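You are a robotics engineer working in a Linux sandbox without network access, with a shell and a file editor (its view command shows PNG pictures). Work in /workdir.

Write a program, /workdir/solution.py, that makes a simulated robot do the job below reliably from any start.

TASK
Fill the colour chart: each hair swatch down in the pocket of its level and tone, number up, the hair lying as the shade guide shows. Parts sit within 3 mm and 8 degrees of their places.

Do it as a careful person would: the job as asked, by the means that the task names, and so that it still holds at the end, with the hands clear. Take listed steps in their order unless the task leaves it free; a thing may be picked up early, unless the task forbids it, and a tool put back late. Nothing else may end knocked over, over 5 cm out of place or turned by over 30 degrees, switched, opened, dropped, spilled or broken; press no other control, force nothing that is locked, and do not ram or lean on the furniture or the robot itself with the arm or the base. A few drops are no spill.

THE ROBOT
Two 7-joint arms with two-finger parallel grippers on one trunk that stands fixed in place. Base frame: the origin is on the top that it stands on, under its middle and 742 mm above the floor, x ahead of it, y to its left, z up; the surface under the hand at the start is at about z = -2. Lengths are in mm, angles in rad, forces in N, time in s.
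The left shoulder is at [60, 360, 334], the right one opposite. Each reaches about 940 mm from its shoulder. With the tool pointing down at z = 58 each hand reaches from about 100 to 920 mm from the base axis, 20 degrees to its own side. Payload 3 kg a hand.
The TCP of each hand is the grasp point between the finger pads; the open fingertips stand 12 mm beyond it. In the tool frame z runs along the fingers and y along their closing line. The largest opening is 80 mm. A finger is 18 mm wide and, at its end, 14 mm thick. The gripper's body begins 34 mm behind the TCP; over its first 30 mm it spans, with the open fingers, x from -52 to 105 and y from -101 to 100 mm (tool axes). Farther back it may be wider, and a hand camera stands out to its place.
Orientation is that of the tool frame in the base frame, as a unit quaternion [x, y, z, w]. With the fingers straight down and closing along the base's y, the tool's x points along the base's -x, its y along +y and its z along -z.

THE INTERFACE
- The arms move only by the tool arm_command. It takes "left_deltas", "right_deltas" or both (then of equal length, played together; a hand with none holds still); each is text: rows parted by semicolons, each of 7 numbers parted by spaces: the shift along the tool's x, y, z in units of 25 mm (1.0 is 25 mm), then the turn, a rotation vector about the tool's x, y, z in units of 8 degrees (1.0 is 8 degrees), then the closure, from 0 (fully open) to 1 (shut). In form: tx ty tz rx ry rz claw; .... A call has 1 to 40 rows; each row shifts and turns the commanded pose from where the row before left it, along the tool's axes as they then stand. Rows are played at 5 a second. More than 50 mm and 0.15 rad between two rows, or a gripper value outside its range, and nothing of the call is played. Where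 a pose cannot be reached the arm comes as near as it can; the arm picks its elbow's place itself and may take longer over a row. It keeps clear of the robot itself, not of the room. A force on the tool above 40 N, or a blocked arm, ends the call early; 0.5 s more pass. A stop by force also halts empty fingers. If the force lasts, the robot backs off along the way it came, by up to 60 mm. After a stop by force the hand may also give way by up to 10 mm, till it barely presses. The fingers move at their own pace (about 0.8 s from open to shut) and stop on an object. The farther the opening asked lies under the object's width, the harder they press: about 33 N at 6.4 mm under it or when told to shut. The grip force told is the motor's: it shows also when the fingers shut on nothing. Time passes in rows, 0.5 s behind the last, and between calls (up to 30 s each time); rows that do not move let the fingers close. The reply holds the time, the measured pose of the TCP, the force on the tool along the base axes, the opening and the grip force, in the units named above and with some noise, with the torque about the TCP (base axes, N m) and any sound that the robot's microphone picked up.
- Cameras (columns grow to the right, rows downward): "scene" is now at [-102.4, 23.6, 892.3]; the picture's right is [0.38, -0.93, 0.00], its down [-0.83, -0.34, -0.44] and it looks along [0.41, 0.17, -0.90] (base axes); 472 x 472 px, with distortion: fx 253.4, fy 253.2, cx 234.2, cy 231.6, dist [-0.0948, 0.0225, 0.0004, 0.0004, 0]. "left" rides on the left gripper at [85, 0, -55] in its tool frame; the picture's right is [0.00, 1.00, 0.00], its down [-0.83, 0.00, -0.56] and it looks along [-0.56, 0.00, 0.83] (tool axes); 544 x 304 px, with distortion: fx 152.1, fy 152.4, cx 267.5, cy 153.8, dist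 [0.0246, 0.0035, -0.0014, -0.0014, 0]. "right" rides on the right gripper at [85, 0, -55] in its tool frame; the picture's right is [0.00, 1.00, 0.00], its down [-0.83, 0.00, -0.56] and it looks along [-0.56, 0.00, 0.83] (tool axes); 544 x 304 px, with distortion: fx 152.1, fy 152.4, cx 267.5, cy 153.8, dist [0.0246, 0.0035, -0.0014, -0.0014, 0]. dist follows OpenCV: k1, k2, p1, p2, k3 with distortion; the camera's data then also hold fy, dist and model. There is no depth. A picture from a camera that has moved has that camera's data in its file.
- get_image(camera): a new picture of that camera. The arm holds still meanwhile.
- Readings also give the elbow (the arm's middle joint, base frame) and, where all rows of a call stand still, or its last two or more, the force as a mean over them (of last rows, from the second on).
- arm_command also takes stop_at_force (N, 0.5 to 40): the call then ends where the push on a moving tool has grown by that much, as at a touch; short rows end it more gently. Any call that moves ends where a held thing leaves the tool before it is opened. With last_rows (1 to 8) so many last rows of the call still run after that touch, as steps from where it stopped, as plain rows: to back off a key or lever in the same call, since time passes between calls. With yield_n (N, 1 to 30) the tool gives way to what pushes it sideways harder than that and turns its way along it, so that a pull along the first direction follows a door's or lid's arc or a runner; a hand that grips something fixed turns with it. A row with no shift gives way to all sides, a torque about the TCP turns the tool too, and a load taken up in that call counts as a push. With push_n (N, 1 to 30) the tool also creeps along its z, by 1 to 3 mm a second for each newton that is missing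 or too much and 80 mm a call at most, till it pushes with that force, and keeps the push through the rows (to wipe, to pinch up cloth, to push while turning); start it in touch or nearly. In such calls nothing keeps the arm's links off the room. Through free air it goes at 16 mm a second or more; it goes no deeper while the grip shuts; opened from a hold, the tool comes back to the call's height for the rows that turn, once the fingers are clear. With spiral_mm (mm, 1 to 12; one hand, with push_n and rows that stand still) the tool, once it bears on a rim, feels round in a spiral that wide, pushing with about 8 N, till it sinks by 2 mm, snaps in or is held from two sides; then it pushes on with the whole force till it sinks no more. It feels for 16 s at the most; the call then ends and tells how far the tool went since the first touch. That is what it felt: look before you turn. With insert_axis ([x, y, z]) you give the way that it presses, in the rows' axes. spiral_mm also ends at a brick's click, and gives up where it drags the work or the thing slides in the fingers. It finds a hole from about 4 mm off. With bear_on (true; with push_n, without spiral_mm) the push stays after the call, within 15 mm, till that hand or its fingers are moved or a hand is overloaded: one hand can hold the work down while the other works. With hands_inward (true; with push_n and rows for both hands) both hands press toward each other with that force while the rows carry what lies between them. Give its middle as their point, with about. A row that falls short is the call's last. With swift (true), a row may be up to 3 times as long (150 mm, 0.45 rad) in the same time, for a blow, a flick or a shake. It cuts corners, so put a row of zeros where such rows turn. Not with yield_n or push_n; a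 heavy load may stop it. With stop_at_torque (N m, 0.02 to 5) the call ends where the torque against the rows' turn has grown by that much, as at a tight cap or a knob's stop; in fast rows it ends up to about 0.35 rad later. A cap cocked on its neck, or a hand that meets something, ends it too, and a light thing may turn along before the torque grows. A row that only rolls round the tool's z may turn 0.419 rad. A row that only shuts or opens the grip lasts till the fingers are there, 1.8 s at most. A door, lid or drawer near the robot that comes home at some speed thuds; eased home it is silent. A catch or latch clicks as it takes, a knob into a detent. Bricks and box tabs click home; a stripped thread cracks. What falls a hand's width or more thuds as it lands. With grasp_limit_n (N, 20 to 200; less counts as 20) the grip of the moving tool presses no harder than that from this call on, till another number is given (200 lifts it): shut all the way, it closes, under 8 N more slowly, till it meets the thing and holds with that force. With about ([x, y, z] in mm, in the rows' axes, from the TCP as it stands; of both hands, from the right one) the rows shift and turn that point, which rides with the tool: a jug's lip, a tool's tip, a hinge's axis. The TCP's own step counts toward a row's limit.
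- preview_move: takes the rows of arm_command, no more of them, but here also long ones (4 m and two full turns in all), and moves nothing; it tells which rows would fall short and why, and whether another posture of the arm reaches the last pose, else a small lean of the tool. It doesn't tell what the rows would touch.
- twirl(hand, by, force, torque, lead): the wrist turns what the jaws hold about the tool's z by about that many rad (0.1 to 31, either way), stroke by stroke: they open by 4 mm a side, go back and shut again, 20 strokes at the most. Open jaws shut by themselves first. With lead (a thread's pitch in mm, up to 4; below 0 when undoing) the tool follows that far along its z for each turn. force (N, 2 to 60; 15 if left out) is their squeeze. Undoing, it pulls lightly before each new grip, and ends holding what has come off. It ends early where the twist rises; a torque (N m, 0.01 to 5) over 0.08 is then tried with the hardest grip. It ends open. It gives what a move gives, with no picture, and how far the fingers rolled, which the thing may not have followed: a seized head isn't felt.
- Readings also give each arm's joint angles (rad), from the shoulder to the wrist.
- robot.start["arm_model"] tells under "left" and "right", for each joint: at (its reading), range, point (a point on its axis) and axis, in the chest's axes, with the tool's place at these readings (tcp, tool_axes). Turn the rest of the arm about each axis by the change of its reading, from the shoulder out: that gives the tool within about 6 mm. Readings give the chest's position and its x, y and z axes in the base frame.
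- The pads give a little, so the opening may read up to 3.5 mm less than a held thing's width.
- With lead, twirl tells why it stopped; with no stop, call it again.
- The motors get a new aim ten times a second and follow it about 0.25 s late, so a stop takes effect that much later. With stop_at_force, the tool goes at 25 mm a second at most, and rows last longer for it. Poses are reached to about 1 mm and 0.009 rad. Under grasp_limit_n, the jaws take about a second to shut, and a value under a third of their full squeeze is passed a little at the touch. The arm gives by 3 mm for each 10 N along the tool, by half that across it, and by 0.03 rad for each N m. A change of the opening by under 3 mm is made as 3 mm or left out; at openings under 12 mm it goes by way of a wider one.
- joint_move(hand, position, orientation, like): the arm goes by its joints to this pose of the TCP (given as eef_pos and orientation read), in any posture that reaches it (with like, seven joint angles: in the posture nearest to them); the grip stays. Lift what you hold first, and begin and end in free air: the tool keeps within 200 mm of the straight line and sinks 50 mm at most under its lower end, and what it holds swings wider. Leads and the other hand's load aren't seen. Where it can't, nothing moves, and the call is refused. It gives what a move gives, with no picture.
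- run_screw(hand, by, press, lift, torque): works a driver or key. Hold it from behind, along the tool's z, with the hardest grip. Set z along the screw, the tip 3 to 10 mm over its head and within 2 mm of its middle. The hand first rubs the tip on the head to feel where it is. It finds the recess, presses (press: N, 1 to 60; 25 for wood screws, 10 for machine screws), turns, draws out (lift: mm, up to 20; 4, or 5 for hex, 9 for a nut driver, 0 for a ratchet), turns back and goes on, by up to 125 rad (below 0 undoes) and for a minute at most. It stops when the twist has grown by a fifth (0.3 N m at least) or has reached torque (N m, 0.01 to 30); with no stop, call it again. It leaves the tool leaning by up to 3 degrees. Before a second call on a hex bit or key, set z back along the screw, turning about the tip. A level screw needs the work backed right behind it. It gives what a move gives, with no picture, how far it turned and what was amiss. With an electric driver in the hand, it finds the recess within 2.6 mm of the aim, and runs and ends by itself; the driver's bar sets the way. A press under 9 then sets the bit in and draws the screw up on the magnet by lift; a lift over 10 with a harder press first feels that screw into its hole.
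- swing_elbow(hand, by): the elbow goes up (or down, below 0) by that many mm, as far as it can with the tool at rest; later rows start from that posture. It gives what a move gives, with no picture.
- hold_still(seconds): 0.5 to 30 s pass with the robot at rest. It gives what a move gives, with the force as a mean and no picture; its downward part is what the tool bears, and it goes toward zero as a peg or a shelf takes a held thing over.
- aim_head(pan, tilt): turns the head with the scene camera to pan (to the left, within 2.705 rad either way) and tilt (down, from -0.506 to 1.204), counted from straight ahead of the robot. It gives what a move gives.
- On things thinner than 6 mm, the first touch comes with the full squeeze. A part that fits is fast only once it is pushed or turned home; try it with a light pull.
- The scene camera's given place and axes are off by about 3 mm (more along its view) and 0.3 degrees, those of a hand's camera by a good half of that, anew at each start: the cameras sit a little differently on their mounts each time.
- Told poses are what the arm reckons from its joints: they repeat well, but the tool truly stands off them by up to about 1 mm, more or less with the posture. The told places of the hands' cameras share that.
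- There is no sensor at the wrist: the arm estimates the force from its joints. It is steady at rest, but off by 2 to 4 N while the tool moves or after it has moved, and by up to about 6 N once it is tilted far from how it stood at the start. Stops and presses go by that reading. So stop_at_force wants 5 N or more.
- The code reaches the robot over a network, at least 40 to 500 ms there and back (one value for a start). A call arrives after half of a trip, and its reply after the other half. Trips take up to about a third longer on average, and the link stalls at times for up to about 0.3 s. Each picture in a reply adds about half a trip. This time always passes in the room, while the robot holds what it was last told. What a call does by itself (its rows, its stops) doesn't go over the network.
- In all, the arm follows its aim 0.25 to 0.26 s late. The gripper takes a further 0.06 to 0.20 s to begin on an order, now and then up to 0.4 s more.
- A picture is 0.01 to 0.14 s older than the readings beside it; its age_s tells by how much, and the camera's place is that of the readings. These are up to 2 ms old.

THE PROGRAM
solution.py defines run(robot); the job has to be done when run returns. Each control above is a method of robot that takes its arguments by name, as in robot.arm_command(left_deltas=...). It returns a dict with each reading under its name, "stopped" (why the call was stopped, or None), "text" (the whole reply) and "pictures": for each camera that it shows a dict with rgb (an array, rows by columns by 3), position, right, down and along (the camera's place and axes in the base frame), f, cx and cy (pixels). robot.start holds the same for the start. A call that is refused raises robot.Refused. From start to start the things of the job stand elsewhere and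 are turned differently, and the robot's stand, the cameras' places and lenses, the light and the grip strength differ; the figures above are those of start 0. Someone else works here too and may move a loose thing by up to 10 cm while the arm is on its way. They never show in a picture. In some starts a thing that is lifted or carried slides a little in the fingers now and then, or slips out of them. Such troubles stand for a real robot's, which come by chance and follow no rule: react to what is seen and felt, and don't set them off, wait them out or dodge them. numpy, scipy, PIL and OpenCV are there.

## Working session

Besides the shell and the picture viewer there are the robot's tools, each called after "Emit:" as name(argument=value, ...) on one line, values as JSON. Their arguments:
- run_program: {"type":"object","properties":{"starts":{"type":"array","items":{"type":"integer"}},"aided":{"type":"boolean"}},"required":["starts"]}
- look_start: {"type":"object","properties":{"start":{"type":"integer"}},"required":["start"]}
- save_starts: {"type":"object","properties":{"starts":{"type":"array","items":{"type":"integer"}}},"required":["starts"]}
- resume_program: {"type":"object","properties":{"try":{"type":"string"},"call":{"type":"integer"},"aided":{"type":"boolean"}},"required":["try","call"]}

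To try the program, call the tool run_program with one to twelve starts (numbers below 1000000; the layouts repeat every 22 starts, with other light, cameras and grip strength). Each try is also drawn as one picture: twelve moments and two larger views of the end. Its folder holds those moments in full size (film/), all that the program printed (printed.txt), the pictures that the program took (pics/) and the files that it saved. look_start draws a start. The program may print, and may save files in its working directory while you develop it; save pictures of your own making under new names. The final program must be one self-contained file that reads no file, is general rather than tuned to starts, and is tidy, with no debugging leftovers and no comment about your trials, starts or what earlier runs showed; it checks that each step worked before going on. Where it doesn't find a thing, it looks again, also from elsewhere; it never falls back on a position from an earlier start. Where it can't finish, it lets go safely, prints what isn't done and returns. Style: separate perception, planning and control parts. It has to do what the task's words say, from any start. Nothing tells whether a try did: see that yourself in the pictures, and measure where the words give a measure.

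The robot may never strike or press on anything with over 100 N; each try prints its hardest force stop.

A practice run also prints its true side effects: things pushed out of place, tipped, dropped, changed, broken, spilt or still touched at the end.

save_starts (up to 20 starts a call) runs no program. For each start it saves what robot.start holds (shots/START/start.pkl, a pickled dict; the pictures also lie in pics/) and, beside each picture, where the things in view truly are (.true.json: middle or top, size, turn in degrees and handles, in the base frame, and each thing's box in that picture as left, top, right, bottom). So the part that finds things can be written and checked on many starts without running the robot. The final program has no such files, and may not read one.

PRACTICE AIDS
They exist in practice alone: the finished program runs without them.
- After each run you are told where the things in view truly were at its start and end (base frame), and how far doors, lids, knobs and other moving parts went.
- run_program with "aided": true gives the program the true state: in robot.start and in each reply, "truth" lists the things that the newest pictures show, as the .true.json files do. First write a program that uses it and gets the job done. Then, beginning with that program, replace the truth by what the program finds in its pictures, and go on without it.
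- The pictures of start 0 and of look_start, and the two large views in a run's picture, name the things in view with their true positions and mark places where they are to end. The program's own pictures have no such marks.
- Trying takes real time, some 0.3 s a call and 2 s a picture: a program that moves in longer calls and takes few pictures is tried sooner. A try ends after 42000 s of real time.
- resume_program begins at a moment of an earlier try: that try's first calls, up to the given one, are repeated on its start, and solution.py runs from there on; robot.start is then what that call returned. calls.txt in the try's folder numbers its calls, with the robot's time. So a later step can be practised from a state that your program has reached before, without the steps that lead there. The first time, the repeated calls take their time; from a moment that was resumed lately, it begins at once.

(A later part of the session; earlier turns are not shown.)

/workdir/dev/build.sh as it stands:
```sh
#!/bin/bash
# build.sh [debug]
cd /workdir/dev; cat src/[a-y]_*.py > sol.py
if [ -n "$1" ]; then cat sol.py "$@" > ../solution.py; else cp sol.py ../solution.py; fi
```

```bash
cd /workdir/dev; cat src/e_job.py
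```

```text
# ----------------------------------------------------------------------------
# The job
# ----------------------------------------------------------------------------

MOST_ROUNDS = 6
MOST_HANDLINGS = 16
TRAIL_LENGTH = 26
CLOSE_LOOK, WIDE_LOOK = 65.0, 160.0
# A swatch on a front corner of an arm's plate doesn't stand out from afar.
PLATE_CORNERS = list(grid([150], (-450, -270, 270, 450), [0]))


class Job:
    """Finds the chart and the swatches and puts them in one by one, checking each step."""

    def __init__(self, robot):
        self.robot = robot
        readings = dict(robot.start)
        chest = pose_from_axes(readings["chest position"], readings["chest axes"])
        self.arms = {name: Arm(readings["arm_model"][name], chest) for name in HANDS}
        self.hands = {name: Hand(robot, name, readings) for name in HANDS}
        self.scene = self.planner = None
        self.active = None
        self.held = None
        self.handlings = collections.Counter()
        self.trails = {name: collections.deque(maxlen=TRAIL_LENGTH) for name in HANDS}

    # Getting about

    def go(self, name, goal, beyond=()):
        """Take a hand to a pose by a clear route, provided that it can go on to the poses beyond."""
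        if self.active not in (None, name):
            self.park()
        hand = self.hands[name]
        room = self.planner.room(name, other_joints=self.hands[other_hand(name)].joints)
        ways = routes(room, hand.tool, hand.joints, goal, max(hand.width, hand.opening), self.held, self.trails[name])
        for route, postures in itertools.islice(ways, 3):
            tools = np.array([*route, *beyond])
            postures = np.vstack([postures[:-1], room.arm.solve(tools[len(route) - 1:])[0]])
            self.mind_elbow(hand, room, tools, postures)
            if hand.can_follow(tools[1:]):
                break
        else:
            raise Setback("there is no clear way")
        self.active = name
        while len(tools) > len(beyond) + 1:
            count = np.clip(safe_stretch(room, hand.joints, tools, postures), 1, len(tools) - len(beyond) - 1)
            if not hand.travel(tools[1:count + 1]):
                raise Setback("the swatch has slipped out" if self.slipped() else "the arm was stopped on its way")
            tools, postures = tools[count:], postures[count:]
            self.mind_elbow(hand, room, tools, postures)

    @staticmethod
    def mind_elbow(hand, room, tools, postures):
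        if safe_stretch(room, hand.joints, tools, postures) < len(tools) - 1:
            hand.take_posture(postures[0])

    def park(self, name=None):
        """Bring a hand, by default the working one, to its rest."""
        name = name or self.active
        if name is not None:
            self.go(name, self.planner.rests[name])
            self.hands[name].take_posture(self.planner.rest_joints[name])
            self.active = None

    # Looking

    def picture(self, name):
        view = self.hands[name].look() if name in HANDS else View(self.robot.get_image(camera=name)["pictures"][name])
        view.hide_balls(POST_BALLS)
        for hand, arm in self.arms.items():
            view.hide_balls(np.vstack([arm.hull(self.hands[hand].joints) + (0, 0, 0, 10), arm.foot]))
        return view

    def overviews(self):
        yield View(self.robot.start["pictures"]["scene"])
        for pan in (0.0, 0.5, -0.5):
            self.robot.aim_head(pan=pan, tilt=1.1)
            yield self.picture("scene")

    def take_in(self, view):
        """Find the table, the chart and its guide in an overview; tells whether they show."""
        pose = self.scene.chart.pose if self.scene else find_chart_outline(view)
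        guide = None if pose is None else find_guide(view, Chart(pose))
        if guide is not None:
            chart = self.scene.chart if self.scene else Chart(pose)
            self.scene = Scene(find_table(view, chart), chart, guide)
            self.planner = Planner(self.arms, self.scene)
        return guide is not None

    def find_scene(self):
        for view in self.overviews():
            self.scene = None
            if self.take_in(view):
                for name in HANDS:
                    with contextlib.suppress(Setback):
                        self.park(name)
                if any([self.study_chart(name) for name in HANDS]) and self.take_in(view):
                    return
        raise Setback("the chart and its guide weren't found")

    def study_chart(self, name):
        """Locate the chart exactly, read which pocket takes which shade and learn how this hand's camera sits."""
        hand, views = self.hands[name], []
        hand.mount = np.eye(4)
        first = Hand(self.robot, name, self.robot.start)
        hand.mount = find_camera_mount([View(self.robot.start["pictures"][name]), hand.look()], [first.tool, hand.tool])
        for tool in self.planner.chart_outlooks():
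            with contextlib.suppress(Setback):
                self.go(name, tool)
                views.append(self.picture(name))
                chart = read_chart(views, self.scene.chart.pose)
                if chart is not None:
                    hand.blur = find_blur(views[-1], chart)
                    lean, chart.pose = find_camera_lean(views[-1], hand.tool, chart)
                    hand.mount = hand.mount @ lean
                    self.scene.chart = chart
                    return True
        return False

    def look_at(self, point, height=CLOSE_LOOK, earlier=()):
        """A picture of a place from nearby, if there is a way there, and the swatches whose numbers it shows."""
        point = np.r_[point[:2], self.scene.chart.floor([point]) + BLOCK_HEIGHT]
        tools = {name: hand.tool for name, hand in self.hands.items()}
        for name, tool in self.planner.outlooks(point, height, tools, earlier):
            with contextlib.suppress(Setback):
                self.go(name, tool)
                view = self.picture(name)
                return view, self.scene.note(view, point, 170)
        return None, []

    def inspect(self, point):
        """While a swatch is lacking, look at a place from several sides, also for one that doesn't lie number up."""
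        views = []
        for _ in range(4):
            if self.scene.lacking():
                views += filter(None, self.look_at(point, CLOSE_LOOK + 10, views)[:1])
        if self.scene.lacking() and len(views) > 2:
            self.scene.note_shape(views, point)

    def recheck(self, swatches):
        """Look at each of these swatches again, and forget those that aren't there."""
        while swatches:
            first, place = swatches[0], block_middle(swatches[0].pose)
            seen = self.look_at(place)[1] if first.shade else []
            if first not in seen:
                self.scene.forget(first)
                self.inspect(place)
            swatches = [swatch for swatch in swatches[1:] if swatch not in seen]

    def follow_up(self, spots, look):
        """While swatches are lacking, look at the spots that no known one explains, the nearest first."""
        scene = self.scene
        while scene.lacking():
            spots = [spot for spot in spots if not scene.near(spot, 20)]
            if not spots:
                return
            here = place_of(self.hands[self.active].tool if self.active else scene.chart.pose)
            nearest = min(spots, key=lambda spot: length(spot - here))
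            look(nearest)
            spots = [spot for spot in spots if length(spot - nearest) > 30]

    def search_near(self, point):
        """Look on the table round a place for lacking swatches; gives the wide picture, if one was taken."""
        view = self.look_at(point, WIDE_LOOK)[0] if self.scene.lacking() else None
        if view:
            for look, spots in itertools.product((self.look_at, self.inspect), self.scene.spots(view)):
                self.follow_up([spot for spot in spots if length(spot - point) < 250], look)
        return view

    def search(self):
        """Look for lacking swatches where something shows from afar, then on the chart, then where little shows."""
        scene = self.scene
        with contextlib.suppress(Setback):
            self.park()
        views = [self.picture(name) for name in ("scene", *HANDS)]
        whole, partial = (sum(spots, []) for spots in zip(*map(scene.spots, views)))
        for spots, look in ((whole, self.look_at), (partial + PLATE_CORNERS, self.look_at), (whole, self.inspect)):
            self.follow_up(spots, look)
        on_chart = transform(scene.chart.pose, grid((-105, -22, 61), (-140, -66, 8, 82), [0]))
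        tried = []
        for point in on_chart:
            if scene.lacking():
                tried.append(scene.least_seen(views, tried))
                views += filter(None, [self.search_near(tried[-1])])
                self.inspect(point)

    def trace(self, swatch, name):
        """See where a swatch that this hand has just moved has come to lie."""
        expected, swatch.sharpness = swatch.pose, 0.0
        seen = self.scene.note(self.picture(name), block_middle(expected), 30)
        if swatch not in seen or not swatch.lies_at(expected, 2.5, TILTED):
            self.recheck([swatch])
            self.search_near(block_middle(expected))

    # Handling

    def hover(self, move, beyond=()):
        """Stand over the swatch and see exactly where it lies."""
        hand, swatch, planned = self.hands[move.hand], move.swatch, replace(move.swatch)
        hand.opening = move.grasp.opening
        tool, above, views = move.tool, self.planner.above(move), []
        for stand in self.planner.stands_over(move) if swatch.shade else ():
            self.go(move.hand, stand, [above, tool, *beyond])
            view = self.picture(move.hand)
            if swatch in self.scene.note(view, place_of(swatch.pose), 30 if views else 120):
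                views.append(view)
            elif legible(view, swatch.pose, 0.05):
                views = []
        if not views:
            views = [self.confirm(swatch)] if swatch.shade else []
            self.go(move.hand, above, [tool, *beyond])
        if views:
            swatch.pose = locate_number(views, swatch.shade, swatch.pose, 0 if swatch.level else LEANING)
        pose = levelled(swatch.pose) @ inverse(levelled(planned.pose)) @ planned.pose
        if swatch.shade != planned.shade or swatch.level < planned.level or not planned.lies_at(pose, 7, 0.15):
            raise Setback(f"{swatch} isn't as it was thought to be")
        swatch.pose = pose

    def confirm(self, swatch):
        """A picture that shows the swatch where it is believed to lie."""
        view, seen = self.look_at(place_of(swatch.pose))
        if swatch not in seen:
            self.scene.forget(swatch)
            raise Setback(f"{swatch} isn't where it was thought to be")
        return view

    def reach_down(self, move):
        hand, swatch, tool = self.hands[move.hand], move.swatch, move.tool
        if self.planner.room(move.hand, swatch).finger_slack(tool[None], hand.opening)[0] < -FINGER_MARGIN:
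            raise Setback(f"there is no room for the fingers at {swatch}")
        if not hand.reach_down(tool):
            raise Setback(f"the fingers met something at {swatch}")

    def pick(self, move):
        hand, swatch = self.hands[move.hand], move.swatch
        self.reach_down(move)
        hand.grip(0, LIGHT_GRIP if move.grasp.turn else FULL_GRIP)
        tool = hand.tool
        if not (hand.holds(move.grasp) and (swatch.level or hand.try_lifting())):
            hand.grip(max(move.grasp.opening, min(hand.width + RELEASE_GAP, FULL_OPENING)))
            raise Setback(f"the fingers missed {swatch}")
        self.held = squeezed(inverse(tool) @ swatch.pose, move.grasp)
        self.scene.forget(swatch)
        hand.rise(LIFT - hand.height_over(tool))
        self.check_hold(move)

    def slipped(self):
        return self.held is not None and self.hands[self.active].width < 3

    def check_hold(self, move):
        if not self.hands[move.hand].holds(move.grasp):
            raise Setback(f"{move.swatch} has slipped")

    def release(self, move, pose, opening, height):
        """Let go of the held swatch, which is then to lie at the pose, rise clear of it and look."""
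        hand, swatch = self.hands[move.hand], move.swatch
        hand.grip(opening)
        self.held, swatch.pose = None, pose
        self.scene.swatches.append(swatch)
        hand.rise(height)
        self.trace(swatch, move.hand)

    def insert(self, move):
        scene, hand, shade = self.scene, self.hands[move.hand], move.swatch.shade
        self.hover(move)
        if scene.seated(move.swatch):
            return
        self.pick(move)
        height = LIFT - BOARD_HEIGHT
        for _ in range(2):
            tool = move.target @ inverse(self.held)
            self.go(move.hand, moved(tool, height * UP), [tool])
            self.check_hold(move)
            view = self.picture(move.hand)
            self.held = find_held(view, hand.tool, self.held, shade)
            view.hide_swatch(hand.tool @ self.held)
            pocket = locate_pocket(view, scene.chart, shade, scene.filled())
            if hand.seat(pocket @ inverse(self.held), move.grasp):
                self.release(move, pocket, BLOCK_WIDTH + RELEASE_GAP, height)
                break
            hand.rise(height)
            self.check_hold(move)
        if shade not in scene.filled():
            raise Setback(f"{move.swatch} didn't go into its pocket")
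        # Swatches whose numbers don't show share one count, which begins anew with each filled pocket.
        self.handlings[None] = 0

    def relay(self, move):
        self.hover(move)
        self.pick(move)
        self.lay_down(move)

    def lay_down(self, move):
        hand, tool = self.hands[move.hand], move.target @ inverse(self.held)
        self.go(move.hand, moved(tool, LIFT * UP), [tool])
        hand.touch_down(tool, 4 if move.swatch.level else 10)
        self.release(move, move.target, max(move.grasp.opening, hand.width + RELEASE_GAP), LIFT)

    def slide(self, move):
        hand, swatch, way = self.hands[move.hand], move.swatch, move.way
        self.hover(move, [move.target @ move.grasp.tool])
        start = swatch.pose
        if move.kind != "drag":
            self.reach_down(move)
        elif not hand.touch_down(move.tool, 5):
            raise Setback(f"the finger missed {swatch}")
        before = place_of(hand.tool)
        {"tug": hand.tug, "push": hand.push, "drag": hand.drag}[move.kind](way)
        swatch.pose = moved(start, (place_of(hand.tool) - before) * (1, 1, 0))
        hand.rise(LIFT)
        self.trace(swatch, move.hand)
        if any(other.lies_at(start, *UNMOVED) for other in self.scene.swatches):
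            raise Setback(f"{swatch} hardly moved")

    def recover(self, move):
        """After a setback: get clear, lay down what is still held, and see how things lie where it happened."""
        scene, hand = self.scene, self.hands[move.hand]
        hand.rise(max(0, scene.chart.table + FINGERTIP + LIFT - hand.aim[2, 3]))
        place = block_middle(move.swatch.pose if self.held is None else hand.tool @ self.held)
        if self.held is not None:
            self.empty_hand(move, place)
        self.recheck(scene.near(place, 30))
        self.inspect(place)
        self.search_near(place)

    def empty_hand(self, move, place):
        hand = self.hands[move.hand]
        if hand.width > 3:
            for way in self.planner.lay_downs(move.hand, move.swatch, move.grasp, place)[:30:3]:
                with contextlib.suppress(Setback):
                    if self.held is not None and hand.width > 3:
                        self.lay_down(way)
        self.let_go()

    def let_go(self):
        """Set down right here whatever is still held."""
        if self.held is not None and self.hands[self.active].width > 3:
            hand = self.hands[self.active]
            hand.move(moved(hand.aim, (self.scene.chart.table + FINGERTIP - hand.aim[2, 3]) * UP), 2.5)
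            hand.grip(min(hand.width + RELEASE_GAP, FULL_OPENING))
            hand.rise(LIFT)
        self.held = None

    # The whole

    def survey(self):
        """Bring what is known up to date."""
        self.recheck(list(self.scene.swatches))
        if self.scene.lacking():
            self.search()

    def work_off(self):
        """Handle the swatches for as long as there is a way to and none gets lost."""
        scene = self.scene
        lacking = scene.lacking()
        while scene.lacking() <= lacking:
            self.recheck(scene.doubles())
            swatches = [swatch for swatch in scene.swatches if self.handlings[swatch.shade] < MOST_HANDLINGS]
            move = self.planner.next_move(swatches, self.active)
            if move.kind is None:
                return
            self.handlings[move.swatch.shade] += 1
            planned = replace(move, swatch=replace(move.swatch))
            self.planner.tried.append(planned)
            try:
                {"insert": self.insert, "relay": self.relay}.get(move.kind, self.slide)(move)
            except Setback as setback:
                print(f"Setback: {setback}.")
                if not self.slipped():
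                    self.planner.failures.append(planned)
                self.recover(move)

    def fill_chart(self):
        self.find_scene()
        self.survey()
        for _ in range(MOST_ROUNDS):
            if self.undone():
                self.work_off()
                self.survey()

    def undone(self):
        return [shade for shade in SHADES if not self.scene or shade not in self.scene.filled()]


def run(robot):
    job = Job(robot)
    for step in (job.fill_chart, job.let_go, job.park):
        try:
            step()
        except Exception as trouble:  # Whatever happens, the hand still lets go and clears away.
            print(f"Stopped: {trouble!r}.")
    print(f"Not in their pockets: {', '.join(job.undone())}." if job.undone() else "All swatches are in their pockets.")
```

```bash
cd /workdir/dev; rm -rf src_v10; cp -r src src_v10; ./build.sh; python lint.py; md5sum ../solution.py; wc -l ../solution.py; diff -r src_v9 src; ls /workdir | head -20; ls /workdir/tries 2>/dev/null | tail -3
```

```text
unused def run
long lines 0 of 2315
9b7f90272d0366a03df1b8da5ba3622c  ../solution.py
2315 ../solution.py
diff -r src_v9/d_control.py src/d_control.py
131c131
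<         self.press([self.aim] * 3 + list(straight_line(self.aim, moved(self.aim, way), 4.0)))
---
>         self.press([self.aim] * 3 + list(straight_line(self.aim, moved(self.aim, way), 2.5)))
dev
pics
runs
shots
solution.py
start0
tmp
```

Emit:
run_program(starts=[2552,2553,2554,2555,2556,2557,2558,2559,2560,2561,2562], aided=false)

```text
start 2552: the program ran to its end; ended at 1218 s after 665 calls; force stops 0; side effects: none; picture: runs/053_start2552/film.png
truly, at the start (base frame, mm): hair swatch middle [267.0, -138.0, 4.0], turned 44.0 degrees; hair swatch middle [124.0, -99.0, 4.0], turned 20.0 degrees; hair swatch middle [272.0, 408.0, 4.0], turned 174.0 degrees; hair swatch middle [93.0, -4.0, 4.0], turned 123.0 degrees; hair swatch middle [387.0, 387.0, 4.0], turned -3.0 degrees; hair swatch middle [194.0, -82.0, 4.0], turned 23.0 degrees; hair swatch middle [39.0, 228.0, 4.0], turned -127.0 degrees; hair swatch middle [485.0, 420.0, 4.0], turned -104.0 degrees; hair swatch middle [556.0, 247.0, 4.0], turned 142.0 degrees; hair swatch middle [458.0, 334.0, 4.0], turned 101.0 degrees; hair swatch middle [252.0, -45.0, 4.0], turned -148.0 degrees; hair swatch middle [629.0, 447.0, 4.0], turned -116.0 degrees; hair swatch middle [128.0, 118.0, 4.0], turned -27.0 degrees; hair swatch middle [395.0, 577.0, 4.0], turned 150.0 degrees; hair swatch middle [184.0, 31.0, 4.0], turned -117.0 degrees; hair swatch middle [697.0, 195.0, 4.0], turned 155.0 degrees
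truly, at the end (base frame, mm): hair swatch middle [470.0, 114.0, 14.0], turned -134.0 degrees; hair swatch middle [437.0, 81.0, 14.0], turned -134.0 degrees; hair swatch middle [406.0, 47.0, 14.0], turned -134.0 degrees; hair swatch middle [374.0, 15.0, 14.0], turned -134.0 degrees; hair swatch middle [420.0, 162.0, 14.0], turned -134.0 degrees; hair swatch middle [388.0, 129.0, 14.0], turned -134.0 degrees; hair swatch middle [356.0, 95.0, 14.0], turned -134.0 degrees; hair swatch middle [324.0, 63.0, 14.0], turned -135.0 degrees; hair swatch middle [370.0, 210.0, 14.0], turned -134.0 degrees; hair swatch middle [338.0, 177.0, 14.0], turned -134.0 degrees; hair swatch middle [306.0, 144.0, 14.0], turned -135.0 degrees; hair swatch middle [274.0, 111.0, 14.0], turned -134.0 degrees; hair swatch middle [320.0, 258.0, 14.0], turned -134.0 degrees; hair swatch middle [289.0, 224.0, 14.0], turned -134.0 degrees; hair swatch middle [257.0, 191.0, 14.0], turned -134.0 degrees; hair swatch middle [225.0, 159.0, 14.0], turned -134.0 degrees
Setback: the swatch has slipped out.
Setback: swatch 8.4 has slipped.
All swatches are in their pockets.

start 2553: the program ran to its end; ended at 810 s after 488 calls; force stops 0; side effects: none; picture: runs/053_start2553/film.png
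truly, at the start (base frame, mm): hair swatch middle [82.0, -199.0, 4.0], turned -20.0 degrees; hair swatch middle [476.0, -341.0, 4.0], turned 159.0 degrees; hair swatch middle [677.0, 290.0, 4.0], turned 103.0 degrees; hair swatch middle [346.0, -383.0, 4.0], turned -50.0 degrees; hair swatch middle [215.0, 444.0, 4.0], turned 177.0 degrees; hair swatch middle [574.0, -262.0, 4.0], turned 153.0 degrees; hair swatch middle [264.0, -221.0, 4.0], turned 68.0 degrees; hair swatch middle [563.0, 202.0, 4.0], turned 169.0 degrees; hair swatch middle [406.0, 462.0, 4.0], turned 84.0 degrees; hair swatch middle [464.0, 368.0, 4.0], turned -119.0 degrees; hair swatch middle [359.0, -170.0, 4.0], turned -102.0 degrees; hair swatch middle [142.0, 231.0, 4.0], turned -147.0 degrees; hair swatch middle [486.0, -203.0, 4.0], turned 162.0 degrees; hair swatch middle [487.0, 271.0, 4.0], turned 106.0 degrees; hair swatch middle [203.0, -126.0, 4.0], turned -32.0 degrees; hair swatch middle [395.0, 249.0, 4.0], turned 110.0 degrees
truly, at the end (base frame, mm): hair swatch middle [502.0, 76.0, 14.0], turned -101.0 degrees; hair swatch middle [494.0, 32.0, 14.0], turned -101.0 degrees; hair swatch middle [486.0, -14.0, 14.0], turned -100.0 degrees; hair swatch middle [478.0, -59.0, 14.0], turned -101.0 degrees; hair swatch middle [435.0, 90.0, 14.0], turned -101.0 degrees; hair swatch middle [426.0, 44.0, 14.0], turned -101.0 degrees; hair swatch middle [418.0, -2.0, 14.0], turned -100.0 degrees; hair swatch middle [409.0, -46.0, 14.0], turned -100.0 degrees; hair swatch middle [367.0, 102.0, 14.0], turned -100.0 degrees; hair swatch middle [358.0, 57.0, 14.0], turned -100.0 degrees; hair swatch middle [350.0, 12.0, 14.0], turned -101.0 degrees; hair swatch middle [341.0, -34.0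, 14.0], turned -101.0 degrees; hair swatch middle [298.0, 115.0, 14.0], turned -100.0 degrees; hair swatch middle [290.0, 69.0, 14.0], turned -101.0 degrees; hair swatch middle [282.0, 23.0, 14.0], turned -100.0 degrees; hair swatch middle [273.0, -22.0, 14.0], turned -101.0 degrees
Setback: swatch 4.6 has slipped.
All swatches are in their pockets.

start 2554: the program ran to its end; ended at 757 s after 432 calls; force stops 1, the hardest at 40 N; side effects: none; picture: runs/053_start2554/film.png
truly, at the start (base frame, mm): hair swatch middle [295.0, -269.0, 6.0], turned 77.0 degrees; hair swatch middle [112.0, -211.0, 6.0], turned -12.0 degrees; hair swatch middle [356.0, 332.0, 6.0], turned 78.0 degrees; hair swatch middle [430.0, -185.0, 6.0], turned -148.0 degrees; hair swatch middle [517.0, 187.0, 6.0], turned -98.0 degrees; hair swatch middle [171.0, -126.0, 6.0], turned -59.0 degrees; hair swatch middle [507.0, -171.0, 6.0], turned 114.0 degrees; hair swatch middle [218.0, 177.0, 6.0], turned -32.0 degrees; hair swatch middle [588.0, 199.0, 6.0], turned -171.0 degrees; hair swatch middle [366.0, 224.0, 6.0], turned -31.0 degrees; hair swatch middle [506.0, -280.0, 6.0], turned 145.0 degrees; hair swatch middle [503.0, 410.0, 6.0], turned -178.0 degrees; hair swatch middle [341.0, -204.0, 6.0], turned 106.0 degrees; hair swatch middle [521.0, 335.0, 6.0], turned 66.0 degrees; hair swatch middle [385.0, -355.0, 6.0], turned 138.0 degrees; hair swatch middle [346.0, 420.0, 6.0], turned 83.0 degrees
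truly, at the end (base frame, mm): hair swatch middle [506.0, 53.0, 16.0], turned -100.0 degrees; hair swatch middle [498.0, 8.0, 16.0], turned -100.0 degrees; hair swatch middle [490.0, -37.0, 16.0], turned -100.0 degrees; hair swatch middle [482.0, -82.0, 16.0], turned -100.0 degrees; hair swatch middle [438.0, 65.0, 16.0], turned -100.0 degrees; hair swatch middle [430.0, 19.0, 16.0], turned -100.0 degrees; hair swatch middle [422.0, -25.0, 16.0], turned -100.0 degrees; hair swatch middle [414.0, -71.0, 16.0], turned -100.0 degrees; hair swatch middle [370.0, 77.0, 16.0], turned -100.0 degrees; hair swatch middle [361.0, 32.0, 16.0], turned -100.0 degrees; hair swatch middle [354.0, -14.0, 16.0], turned -100.0 degrees; hair swatch middle [346.0, -59.0, 16.0], turned -100.0 degrees; hair swatch middle [301.0, 89.0, 16.0], turned -100.0 degrees; hair swatch middle [293.0, 44.0, 16.0], turned -100.0 degrees; hair swatch middle [286.0, -1.0, 16.0], turned -100.0 degrees; hair swatch middle [278.0, -47.0, 16.0], turned -100.0 degrees
Setback: swatch 8.1 isn't where it was thought to be.
All swatches are in their pockets.

start 2555: the program ran to its end; ended at 735 s after 451 calls; force stops 1, the hardest at 40 N; side effects: none; picture: runs/053_start2555/film.png
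truly, at the start (base frame, mm): hair swatch middle [249.0, -299.0, 3.0], turned -73.0 degrees; hair swatch middle [519.0, -182.0, 3.0], turned 148.0 degrees; hair swatch middle [294.0, 261.0, 3.0], turned -15.0 degrees; hair swatch middle [405.0, -241.0, 3.0], turned -160.0 degrees; hair swatch middle [164.0, 143.0, 3.0], turned -10.0 degrees; hair swatch middle [415.0, -377.0, 3.0], turned 8.0 degrees; hair swatch middle [412.0, 222.0, 3.0], turned 109.0 degrees; hair swatch middle [235.0, 166.0, 3.0], turned 177.0 degrees; hair swatch middle [386.0, 337.0, 3.0], turned -112.0 degrees; hair swatch middle [491.0, -298.0, 3.0], turned -70.0 degrees; hair swatch middle [116.0, 224.0, 3.0], turned -172.0 degrees; hair swatch middle [310.0, -229.0, 3.0], turned 26.0 degrees; hair swatch middle [484.0, 256.0, 3.0], turned 108.0 degrees; hair swatch middle [328.0, -423.0, 3.0], turned -29.0 degrees; hair swatch middle [258.0, 373.0, 3.0], turned -23.0 degrees; shade guide middle [670.0, 15.0, 127.0], turned -84.0 degrees
truly, at the end (base frame, mm): hair swatch middle [456.0, 46.0, 13.0], turned -84.0 degrees; hair swatch middle [461.0, 0.0, 13.0], turned -83.0 degrees; hair swatch middle [467.0, -45.0, 13.0], turned -83.0 degrees; hair swatch middle [472.0, -92.0, 13.0], turned -83.0 degrees; hair swatch middle [388.0, 37.0, 13.0], turned -83.0 degrees; hair swatch middle [393.0, -7.0, 13.0], turned -84.0 degrees; hair swatch middle [398.0, -54.0, 13.0], turned -83.0 degrees; hair swatch middle [404.0, -99.0, 13.0], turned -83.0 degrees; hair swatch middle [319.0, 30.0, 13.0], turned -83.0 degrees; hair swatch middle [325.0, -16.0, 13.0], turned -83.0 degrees; hair swatch middle [330.0, -62.0, 13.0], turned -83.0 degrees; hair swatch middle [336.0, -107.0, 13.0],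 turned -83.0 degrees; hair swatch middle [251.0, 21.0, 13.0], turned -84.0 degrees; hair swatch middle [256.0, -24.0, 13.0], turned -84.0 degrees; hair swatch middle [262.0, -70.0, 13.0], turned -83.0 degrees; hair swatch middle [266.0, -115.0, 13.0], turned -83.0 degrees
All swatches are in their pockets.

start 2556: the program ran to its end; ended at 718 s after 398 calls; force stops 0; side effects: none; picture: runs/053_start2556/film.png
truly, at the start (base frame, mm): hair swatch middle [519.0, -273.0, 3.0], turned 116.0 degrees; hair swatch middle [444.0, -196.0, 3.0], turned -47.0 degrees; hair swatch middle [401.0, 339.0, 3.0], turned 28.0 degrees; hair swatch middle [339.0, -255.0, 3.0], turned -1.0 degrees; hair swatch middle [439.0, 241.0, 3.0], turned 58.0 degrees; hair swatch middle [415.0, -291.0, 3.0], turned 32.0 degrees; hair swatch middle [145.0, -14.0, 3.0], turned 63.0 degrees; hair swatch middle [169.0, 113.0, 3.0], turned 19.0 degrees; hair swatch middle [260.0, 292.0, 3.0], turned -52.0 degrees; hair swatch middle [552.0, 148.0, 3.0], turned 84.0 degrees; hair swatch middle [151.0, -93.0, 3.0], turned -55.0 degrees; hair swatch middle [524.0, 234.0, 3.0], turned -66.0 degrees; hair swatch middle [235.0, -221.0, 3.0], turned 145.0 degrees; hair swatch middle [254.0, 168.0, 3.0], turned -128.0 degrees; hair swatch middle [297.0, -416.0, 3.0], turned -166.0 degrees; hair swatch middle [588.0, 299.0, 3.0], turned 72.0 degrees
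truly, at the end (base frame, mm): hair swatch middle [483.0, 42.0, 13.0], turned -92.0 degrees; hair swatch middle [482.0, -4.0, 13.0], turned -91.0 degrees; hair swatch middle [480.0, -50.0, 13.0], turned -92.0 degrees; hair swatch middle [479.0, -96.0, 13.0], turned -91.0 degrees; hair swatch middle [414.0, 43.0, 13.0], turned -91.0 degrees; hair swatch middle [413.0, -2.0, 13.0], turned -92.0 degrees; hair swatch middle [412.0, -48.0, 13.0], turned -92.0 degrees; hair swatch middle [410.0, -95.0, 13.0], turned -91.0 degrees; hair swatch middle [344.0, 45.0, 13.0], turned -91.0 degrees; hair swatch middle [343.0, -1.0, 13.0], turned -92.0 degrees; hair swatch middle [343.0, -46.0, 13.0], turned -91.0 degrees; hair swatch middle [341.0, -93.0, 13.0], turned -92.0 degrees; hair swatch middle [275.0, 47.0, 13.0], turned -91.0 degrees; hair swatch middle [274.0, 2.0, 13.0], turned -91.0 degrees; hair swatch middle [273.0, -45.0, 13.0], turned -92.0 degrees; hair swatch middle [273.0, -91.0, 13.0], turned -92.0 degrees
All swatches are in their pockets.

start 2557: the program ran to its end; ended at 907 s after 580 calls; force stops 0; side effects: none; picture: runs/053_start2557/film.png
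truly, at the start (base frame, mm): hair swatch middle [316.0, -262.0, 7.0], turned 48.0 degrees; hair swatch middle [166.0, -193.0, 7.0], turned -89.0 degrees; hair swatch middle [577.0, 292.0, 7.0], turned -164.0 degrees; hair swatch middle [510.0, -148.0, 7.0], turned 179.0 degrees; hair swatch middle [370.0, 248.0, 7.0], turned 13.0 degrees; hair swatch middle [423.0, -218.0, 7.0], turned 159.0 degrees; hair swatch middle [486.0, -237.0, 7.0], turned -144.0 degrees; hair swatch middle [447.0, 260.0, 7.0], turned 163.0 degrees; hair swatch middle [439.0, 387.0, 7.0], turned -25.0 degrees; hair swatch middle [274.0, 291.0, 7.0], turned 67.0 degrees; hair swatch middle [294.0, -159.0, 7.0], turned 83.0 degrees; hair swatch middle [306.0, 429.0, 7.0], turned 172.0 degrees; hair swatch middle [407.0, -324.0, 7.0], turned -171.0 degrees; hair swatch middle [531.0, 206.0, 7.0], turned -161.0 degrees; hair swatch middle [231.0, -272.0, 7.0], turned -158.0 degrees; hair swatch middle [214.0, 206.0, 7.0], turned -42.0 degrees
truly, at the end (base frame, mm): hair swatch middle [492.0, 61.0, 17.0], turned -95.0 degrees; hair swatch middle [488.0, 15.0, 17.0], turned -94.0 degrees; hair swatch middle [485.0, -30.0, 17.0], turned -95.0 degrees; hair swatch middle [481.0, -76.0, 17.0], turned -95.0 degrees; hair swatch middle [423.0, 67.0, 17.0], turned -94.0 degrees; hair swatch middle [419.0, 21.0, 17.0], turned -95.0 degrees; hair swatch middle [416.0, -25.0, 17.0], turned -95.0 degrees; hair swatch middle [412.0, -71.0, 17.0], turned -95.0 degrees; hair swatch middle [354.0, 72.0, 17.0], turned -95.0 degrees; hair swatch middle [351.0, 26.0, 17.0], turned -94.0 degrees; hair swatch middle [347.0, -20.0, 17.0], turned -95.0 degrees; hair swatch middle [343.0, -65.0, 17.0],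 turned -95.0 degrees; hair swatch middle [285.0, 77.0, 17.0], turned -94.0 degrees; hair swatch middle [281.0, 32.0, 17.0], turned -95.0 degrees; hair swatch middle [278.0, -14.0, 17.0], turned -94.0 degrees; hair swatch middle [275.0, -60.0, 17.0], turned -94.0 degrees
Setback: the swatch has slipped out.
Setback: swatch 8.6 isn't where it was thought to be.
All swatches are in their pockets.

start 2558: the program ran to its end; ended at 979 s after 506 calls; force stops 0; side effects: none; picture: runs/053_start2558/film.png
truly, at the start (base frame, mm): hair swatch middle [498.0, -284.0, 3.0], turned -120.0 degrees; hair swatch middle [407.0, -300.0, 3.0], turned 176.0 degrees; hair swatch middle [301.0, 141.0, 3.0], turned -119.0 degrees; hair swatch middle [492.0, -514.0, 3.0], turned 102.0 degrees; hair swatch middle [179.0, 266.0, 3.0], turned 134.0 degrees; hair swatch middle [471.0, -375.0, 3.0], turned -63.0 degrees; hair swatch middle [460.0, -436.0, 3.0], turned 126.0 degrees; hair swatch middle [371.0, 325.0, 3.0], turned -27.0 degrees; hair swatch middle [111.0, -26.0, 3.0], turned -166.0 degrees; hair swatch middle [238.0, 107.0, 3.0], turned 28.0 degrees; hair swatch middle [518.0, 33.0, 3.0], turned -152.0 degrees; hair swatch middle [228.0, 201.0, 3.0], turned 176.0 degrees; hair swatch middle [574.0, -244.0, 3.0], turned -179.0 degrees; hair swatch middle [376.0, 166.0, 3.0], turned -148.0 degrees; hair swatch middle [216.0, -329.0, 3.0], turned 65.0 degrees; hair swatch middle [226.0, 347.0, 3.0], turned -153.0 degrees
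truly, at the end (base frame, mm): hair swatch middle [466.0, -4.0, 13.0], turned -75.0 degrees; hair swatch middle [478.0, -48.0, 13.0], turned -75.0 degrees; hair swatch middle [489.0, -93.0, 13.0], turned -76.0 degrees; hair swatch middle [500.0, -137.0, 13.0], turned -76.0 degrees; hair swatch middle [399.0, -21.0, 13.0], turned -76.0 degrees; hair swatch middle [411.0, -65.0, 13.0], turned -76.0 degrees; hair swatch middle [422.0, -110.0, 13.0], turned -74.0 degrees; hair swatch middle [434.0, -154.0, 13.0], turned -75.0 degrees; hair swatch middle [332.0, -39.0, 13.0], turned -75.0 degrees; hair swatch middle [344.0, -83.0, 13.0], turned -75.0 degrees; hair swatch middle [356.0, -126.0, 13.0], turned -76.0 degrees; hair swatch middle [367.0, -172.0, 13.0], turned -75.0 degrees; hair swatch middle [265.0, -56.0, 13.0], turned -75.0 degrees; hair swatch middle [277.0, -100.0, 13.0], turned -75.0 degrees; hair swatch middle [289.0, -144.0, 13.0], turned -76.0 degrees; hair swatch middle [301.0, -189.0, 13.0], turned -75.0 degrees
Setback: swatch 6.1 isn't where it was thought to be.
All swatches are in their pockets.

start 2559: the program ran to its end; ended at 836 s after 475 calls; force stops 1, the hardest at 40 N; side effects: none; picture: runs/053_start2559/film.png
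truly, at the start (base frame, mm): hair swatch middle [318.0, -65.0, -1.0], turned -84.0 degrees; hair swatch middle [151.0, 167.0, -1.0], turned 170.0 degrees; hair swatch middle [462.0, 350.0, -1.0], turned 57.0 degrees; hair swatch middle [405.0, -64.0, -1.0], turned -93.0 degrees; hair swatch middle [159.0, 237.0, -1.0], turned 68.0 degrees; hair swatch middle [397.0, -193.0, -1.0], turned -2.0 degrees; hair swatch middle [148.0, -210.0, -1.0], turned -137.0 degrees; hair swatch middle [274.0, 517.0, -1.0], turned 34.0 degrees; hair swatch middle [403.0, 567.0, -1.0], turned 106.0 degrees; hair swatch middle [391.0, 495.0, -1.0], turned -92.0 degrees; hair swatch middle [504.0, -82.0, -1.0], turned 170.0 degrees; hair swatch middle [563.0, 294.0, -1.0], turned 133.0 degrees; hair swatch middle [487.0, -163.0, -1.0], turned -121.0 degrees; hair swatch middle [510.0, 494.0, -1.0], turned -144.0 degrees; hair swatch middle [58.0, 74.0, -1.0], turned -76.0 degrees; hair swatch middle [257.0, 344.0, -1.0], turned 135.0 degrees
truly, at the end (base frame, mm): hair swatch middle [507.0, 158.0, 9.0], turned -99.0 degrees; hair swatch middle [500.0, 113.0, 9.0], turned -99.0 degrees; hair swatch middle [493.0, 67.0, 9.0], turned -98.0 degrees; hair swatch middle [486.0, 21.0, 9.0], turned -99.0 degrees; hair swatch middle [438.0, 168.0, 9.0], turned -99.0 degrees; hair swatch middle [431.0, 122.0, 9.0], turned -98.0 degrees; hair swatch middle [425.0, 77.0, 9.0], turned -99.0 degrees; hair swatch middle [419.0, 31.0, 9.0], turned -98.0 degrees; hair swatch middle [370.0, 178.0, 9.0], turned -98.0 degrees; hair swatch middle [363.0, 132.0, 9.0], turned -98.0 degrees; hair swatch middle [356.0, 87.0, 9.0], turned -98.0 degrees; hair swatch middle [349.0, 42.0, 9.0], turned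 -98.0 degrees; hair swatch middle [301.0, 188.0, 9.0], turned -98.0 degrees; hair swatch middle [295.0, 143.0, 9.0], turned -99.0 degrees; hair swatch middle [288.0, 98.0, 9.0], turned -99.0 degrees; hair swatch middle [281.0, 52.0, 9.0], turned -99.0 degrees
All swatches are in their pockets.

start 2560: the program ran to its end; ended at 900 s after 484 calls; force stops 0; side effects: none; picture: runs/053_start2560/film.png
truly, at the start (base frame, mm): hair swatch middle [524.0, -328.0, 3.0], turned -23.0 degrees; hair swatch middle [236.0, -209.0, 3.0], turned -107.0 degrees; hair swatch middle [271.0, 295.0, 3.0], turned -167.0 degrees; hair swatch middle [536.0, -121.0, 3.0], turned -3.0 degrees; hair swatch middle [463.0, 373.0, 3.0], turned 135.0 degrees; hair swatch middle [482.0, -205.0, 3.0], turned -50.0 degrees; hair swatch middle [341.0, -235.0, 3.0], turned -154.0 degrees; hair swatch middle [85.0, 187.0, 3.0], turned -42.0 degrees; hair swatch middle [405.0, 262.0, 3.0], turned -1.0 degrees; hair swatch middle [187.0, 184.0, 3.0], turned 120.0 degrees; hair swatch middle [342.0, -422.0, 3.0], turned 148.0 degrees; hair swatch middle [118.0, 26.0, 3.0], turned -30.0 degrees; hair swatch middle [400.0, -291.0, 3.0], turned -12.0 degrees; hair swatch middle [489.0, 183.0, 3.0], turned 40.0 degrees; hair swatch middle [156.0, -203.0, 3.0], turned -155.0 degrees; hair swatch middle [329.0, 164.0, 3.0], turned 18.0 degrees
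truly, at the end (base frame, mm): hair swatch middle [470.0, 28.0, 13.0], turned -92.0 degrees; hair swatch middle [468.0, -18.0, 13.0], turned -91.0 degrees; hair swatch middle [467.0, -65.0, 13.0], turned -91.0 degrees; hair swatch middle [467.0, -110.0, 13.0], turned -91.0 degrees; hair swatch middle [401.0, 29.0, 13.0], turned -91.0 degrees; hair swatch middle [400.0, -17.0, 13.0], turned -91.0 degrees; hair swatch middle [399.0, -64.0, 13.0], turned -91.0 degrees; hair swatch middle [398.0, -109.0, 13.0], turned -91.0 degrees; hair swatch middle [332.0, 30.0, 13.0], turned -91.0 degrees; hair swatch middle [330.0, -16.0, 13.0], turned -91.0 degrees; hair swatch middle [330.0, -62.0, 13.0], turned -91.0 degrees; hair swatch middle [329.0, -107.0, 13.0], turned -92.0 degrees; hair swatch middle [262.0, 31.0, 13.0], turned -90.0 degrees; hair swatch middle [261.0, -15.0, 13.0], turned -91.0 degrees; hair swatch middle [261.0, -61.0, 13.0], turned -91.0 degrees; hair swatch middle [260.0, -107.0, 13.0], turned -91.0 degrees
All swatches are in their pockets.

start 2561: the program ran to its end; ended at 910 s after 448 calls; force stops 0; side effects: none; picture: runs/053_start2561/film.png
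truly, at the start (base frame, mm): hair swatch middle [468.0, -237.0, 1.0], turned 141.0 degrees; hair swatch middle [320.0, -448.0, 1.0], turned -96.0 degrees; hair swatch middle [522.0, -126.0, 1.0], turned -8.0 degrees; hair swatch middle [234.0, -273.0, 1.0], turned -12.0 degrees; hair swatch middle [311.0, 134.0, 1.0], turned 136.0 degrees; hair swatch middle [106.0, -135.0, 1.0], turned -7.0 degrees; hair swatch middle [415.0, -374.0, 1.0], turned -35.0 degrees; hair swatch middle [498.0, 237.0, 1.0], turned -85.0 degrees; hair swatch middle [430.0, 291.0, 1.0], turned 108.0 degrees; hair swatch middle [500.0, 159.0, 1.0], turned 167.0 degrees; hair swatch middle [162.0, -261.0, 1.0], turned 126.0 degrees; hair swatch middle [247.0, 289.0, 1.0], turned 172.0 degrees; hair swatch middle [317.0, -329.0, 1.0], turned -5.0 degrees; hair swatch middle [329.0, 214.0, 1.0], turned -128.0 degrees; hair swatch middle [342.0, -254.0, 1.0], turned 20.0 degrees; hair swatch middle [134.0, 160.0, 1.0], turned 173.0 degrees
truly, at the end (base frame, mm): hair swatch middle [459.0, -14.0, 11.0], turned -91.0 degrees; hair swatch middle [458.0, -59.0, 11.0], turned -91.0 degrees; hair swatch middle [458.0, -106.0, 11.0], turned -91.0 degrees; hair swatch middle [456.0, -151.0, 11.0], turned -91.0 degrees; hair swatch middle [390.0, -13.0, 11.0], turned -91.0 degrees; hair swatch middle [390.0, -58.0, 11.0], turned -91.0 degrees; hair swatch middle [389.0, -105.0, 11.0], turned -91.0 degrees; hair swatch middle [387.0, -150.0, 11.0], turned -91.0 degrees; hair swatch middle [321.0, -11.0, 11.0], turned -90.0 degrees; hair swatch middle [320.0, -57.0, 11.0], turned -91.0 degrees; hair swatch middle [320.0, -104.0, 11.0], turned -91.0 degrees; hair swatch middle [318.0, -149.0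, 11.0], turned -91.0 degrees; hair swatch middle [252.0, -10.0, 11.0], turned -91.0 degrees; hair swatch middle [252.0, -57.0, 11.0], turned -91.0 degrees; hair swatch middle [251.0, -103.0, 11.0], turned -91.0 degrees; hair swatch middle [250.0, -148.0, 11.0], turned -91.0 degrees
All swatches are in their pockets.

start 2562: the program ran to its end; ended at 677 s after 434 calls; force stops 2, the hardest at 40 N; side effects: none; picture: runs/053_start2562/film.png
truly, at the start (base frame, mm): hair swatch middle [510.0, -102.0, 4.0], turned -9.0 degrees; hair swatch middle [430.0, -321.0, 4.0], turned 130.0 degrees; hair swatch middle [359.0, 236.0, 4.0], turned -46.0 degrees; hair swatch middle [395.0, -401.0, 4.0], turned 94.0 degrees; hair swatch middle [453.0, 280.0, 4.0], turned -1.0 degrees; hair swatch middle [219.0, -267.0, 4.0], turned 158.0 degrees; hair swatch middle [477.0, -183.0, 4.0], turned 72.0 degrees; hair swatch middle [355.0, 306.0, 4.0], turned 110.0 degrees; hair swatch middle [516.0, 172.0, 4.0], turned -90.0 degrees; hair swatch middle [141.0, -2.0, 4.0], turned 15.0 degrees; hair swatch middle [349.0, -187.0, 4.0], turned -30.0 degrees; hair swatch middle [60.0, 153.0, 4.0], turned -81.0 degrees; hair swatch middle [329.0, -318.0, 4.0], turned -48.0 degrees; hair swatch middle [397.0, 378.0, 4.0], turned -93.0 degrees; hair swatch middle [265.0, -173.0, 4.0], turned 135.0 degrees; hair swatch middle [283.0, 351.0, 4.0], turned 139.0 degrees
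truly, at the end (base frame, mm): hair swatch middle [463.0, 53.0, 14.0], turned -95.0 degrees; hair swatch middle [459.0, 8.0, 14.0], turned -96.0 degrees; hair swatch middle [454.0, -38.0, 14.0], turned -95.0 degrees; hair swatch middle [450.0, -85.0, 14.0], turned -94.0 degrees; hair swatch middle [393.0, 60.0, 14.0], turned -95.0 degrees; hair swatch middle [389.0, 14.0, 14.0], turned -95.0 degrees; hair swatch middle [386.0, -32.0, 14.0], turned -95.0 degrees; hair swatch middle [381.0, -79.0, 14.0], turned -95.0 degrees; hair swatch middle [325.0, 66.0, 14.0], turned -95.0 degrees; hair swatch middle [321.0, 19.0, 14.0], turned -95.0 degrees; hair swatch middle [317.0, -26.0, 14.0], turned -95.0 degrees; hair swatch middle [313.0, -72.0, 14.0], turned -96.0 degrees; hair swatch middle [256.0, 72.0, 14.0], turned -95.0 degrees; hair swatch middle [252.0, 26.0, 14.0], turned -95.0 degrees; hair swatch middle [248.0, -20.0, 14.0], turned -95.0 degrees; hair swatch middle [243.0, -66.0, 14.0], turned -95.0 degrees
Setback: there is no clear way.
All swatches are in their pockets.
```

```bash
cd /workdir; ls runs/053_start2552
```

```text
calls.txt
film
film.png
pics
printed.txt
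solution.py
```

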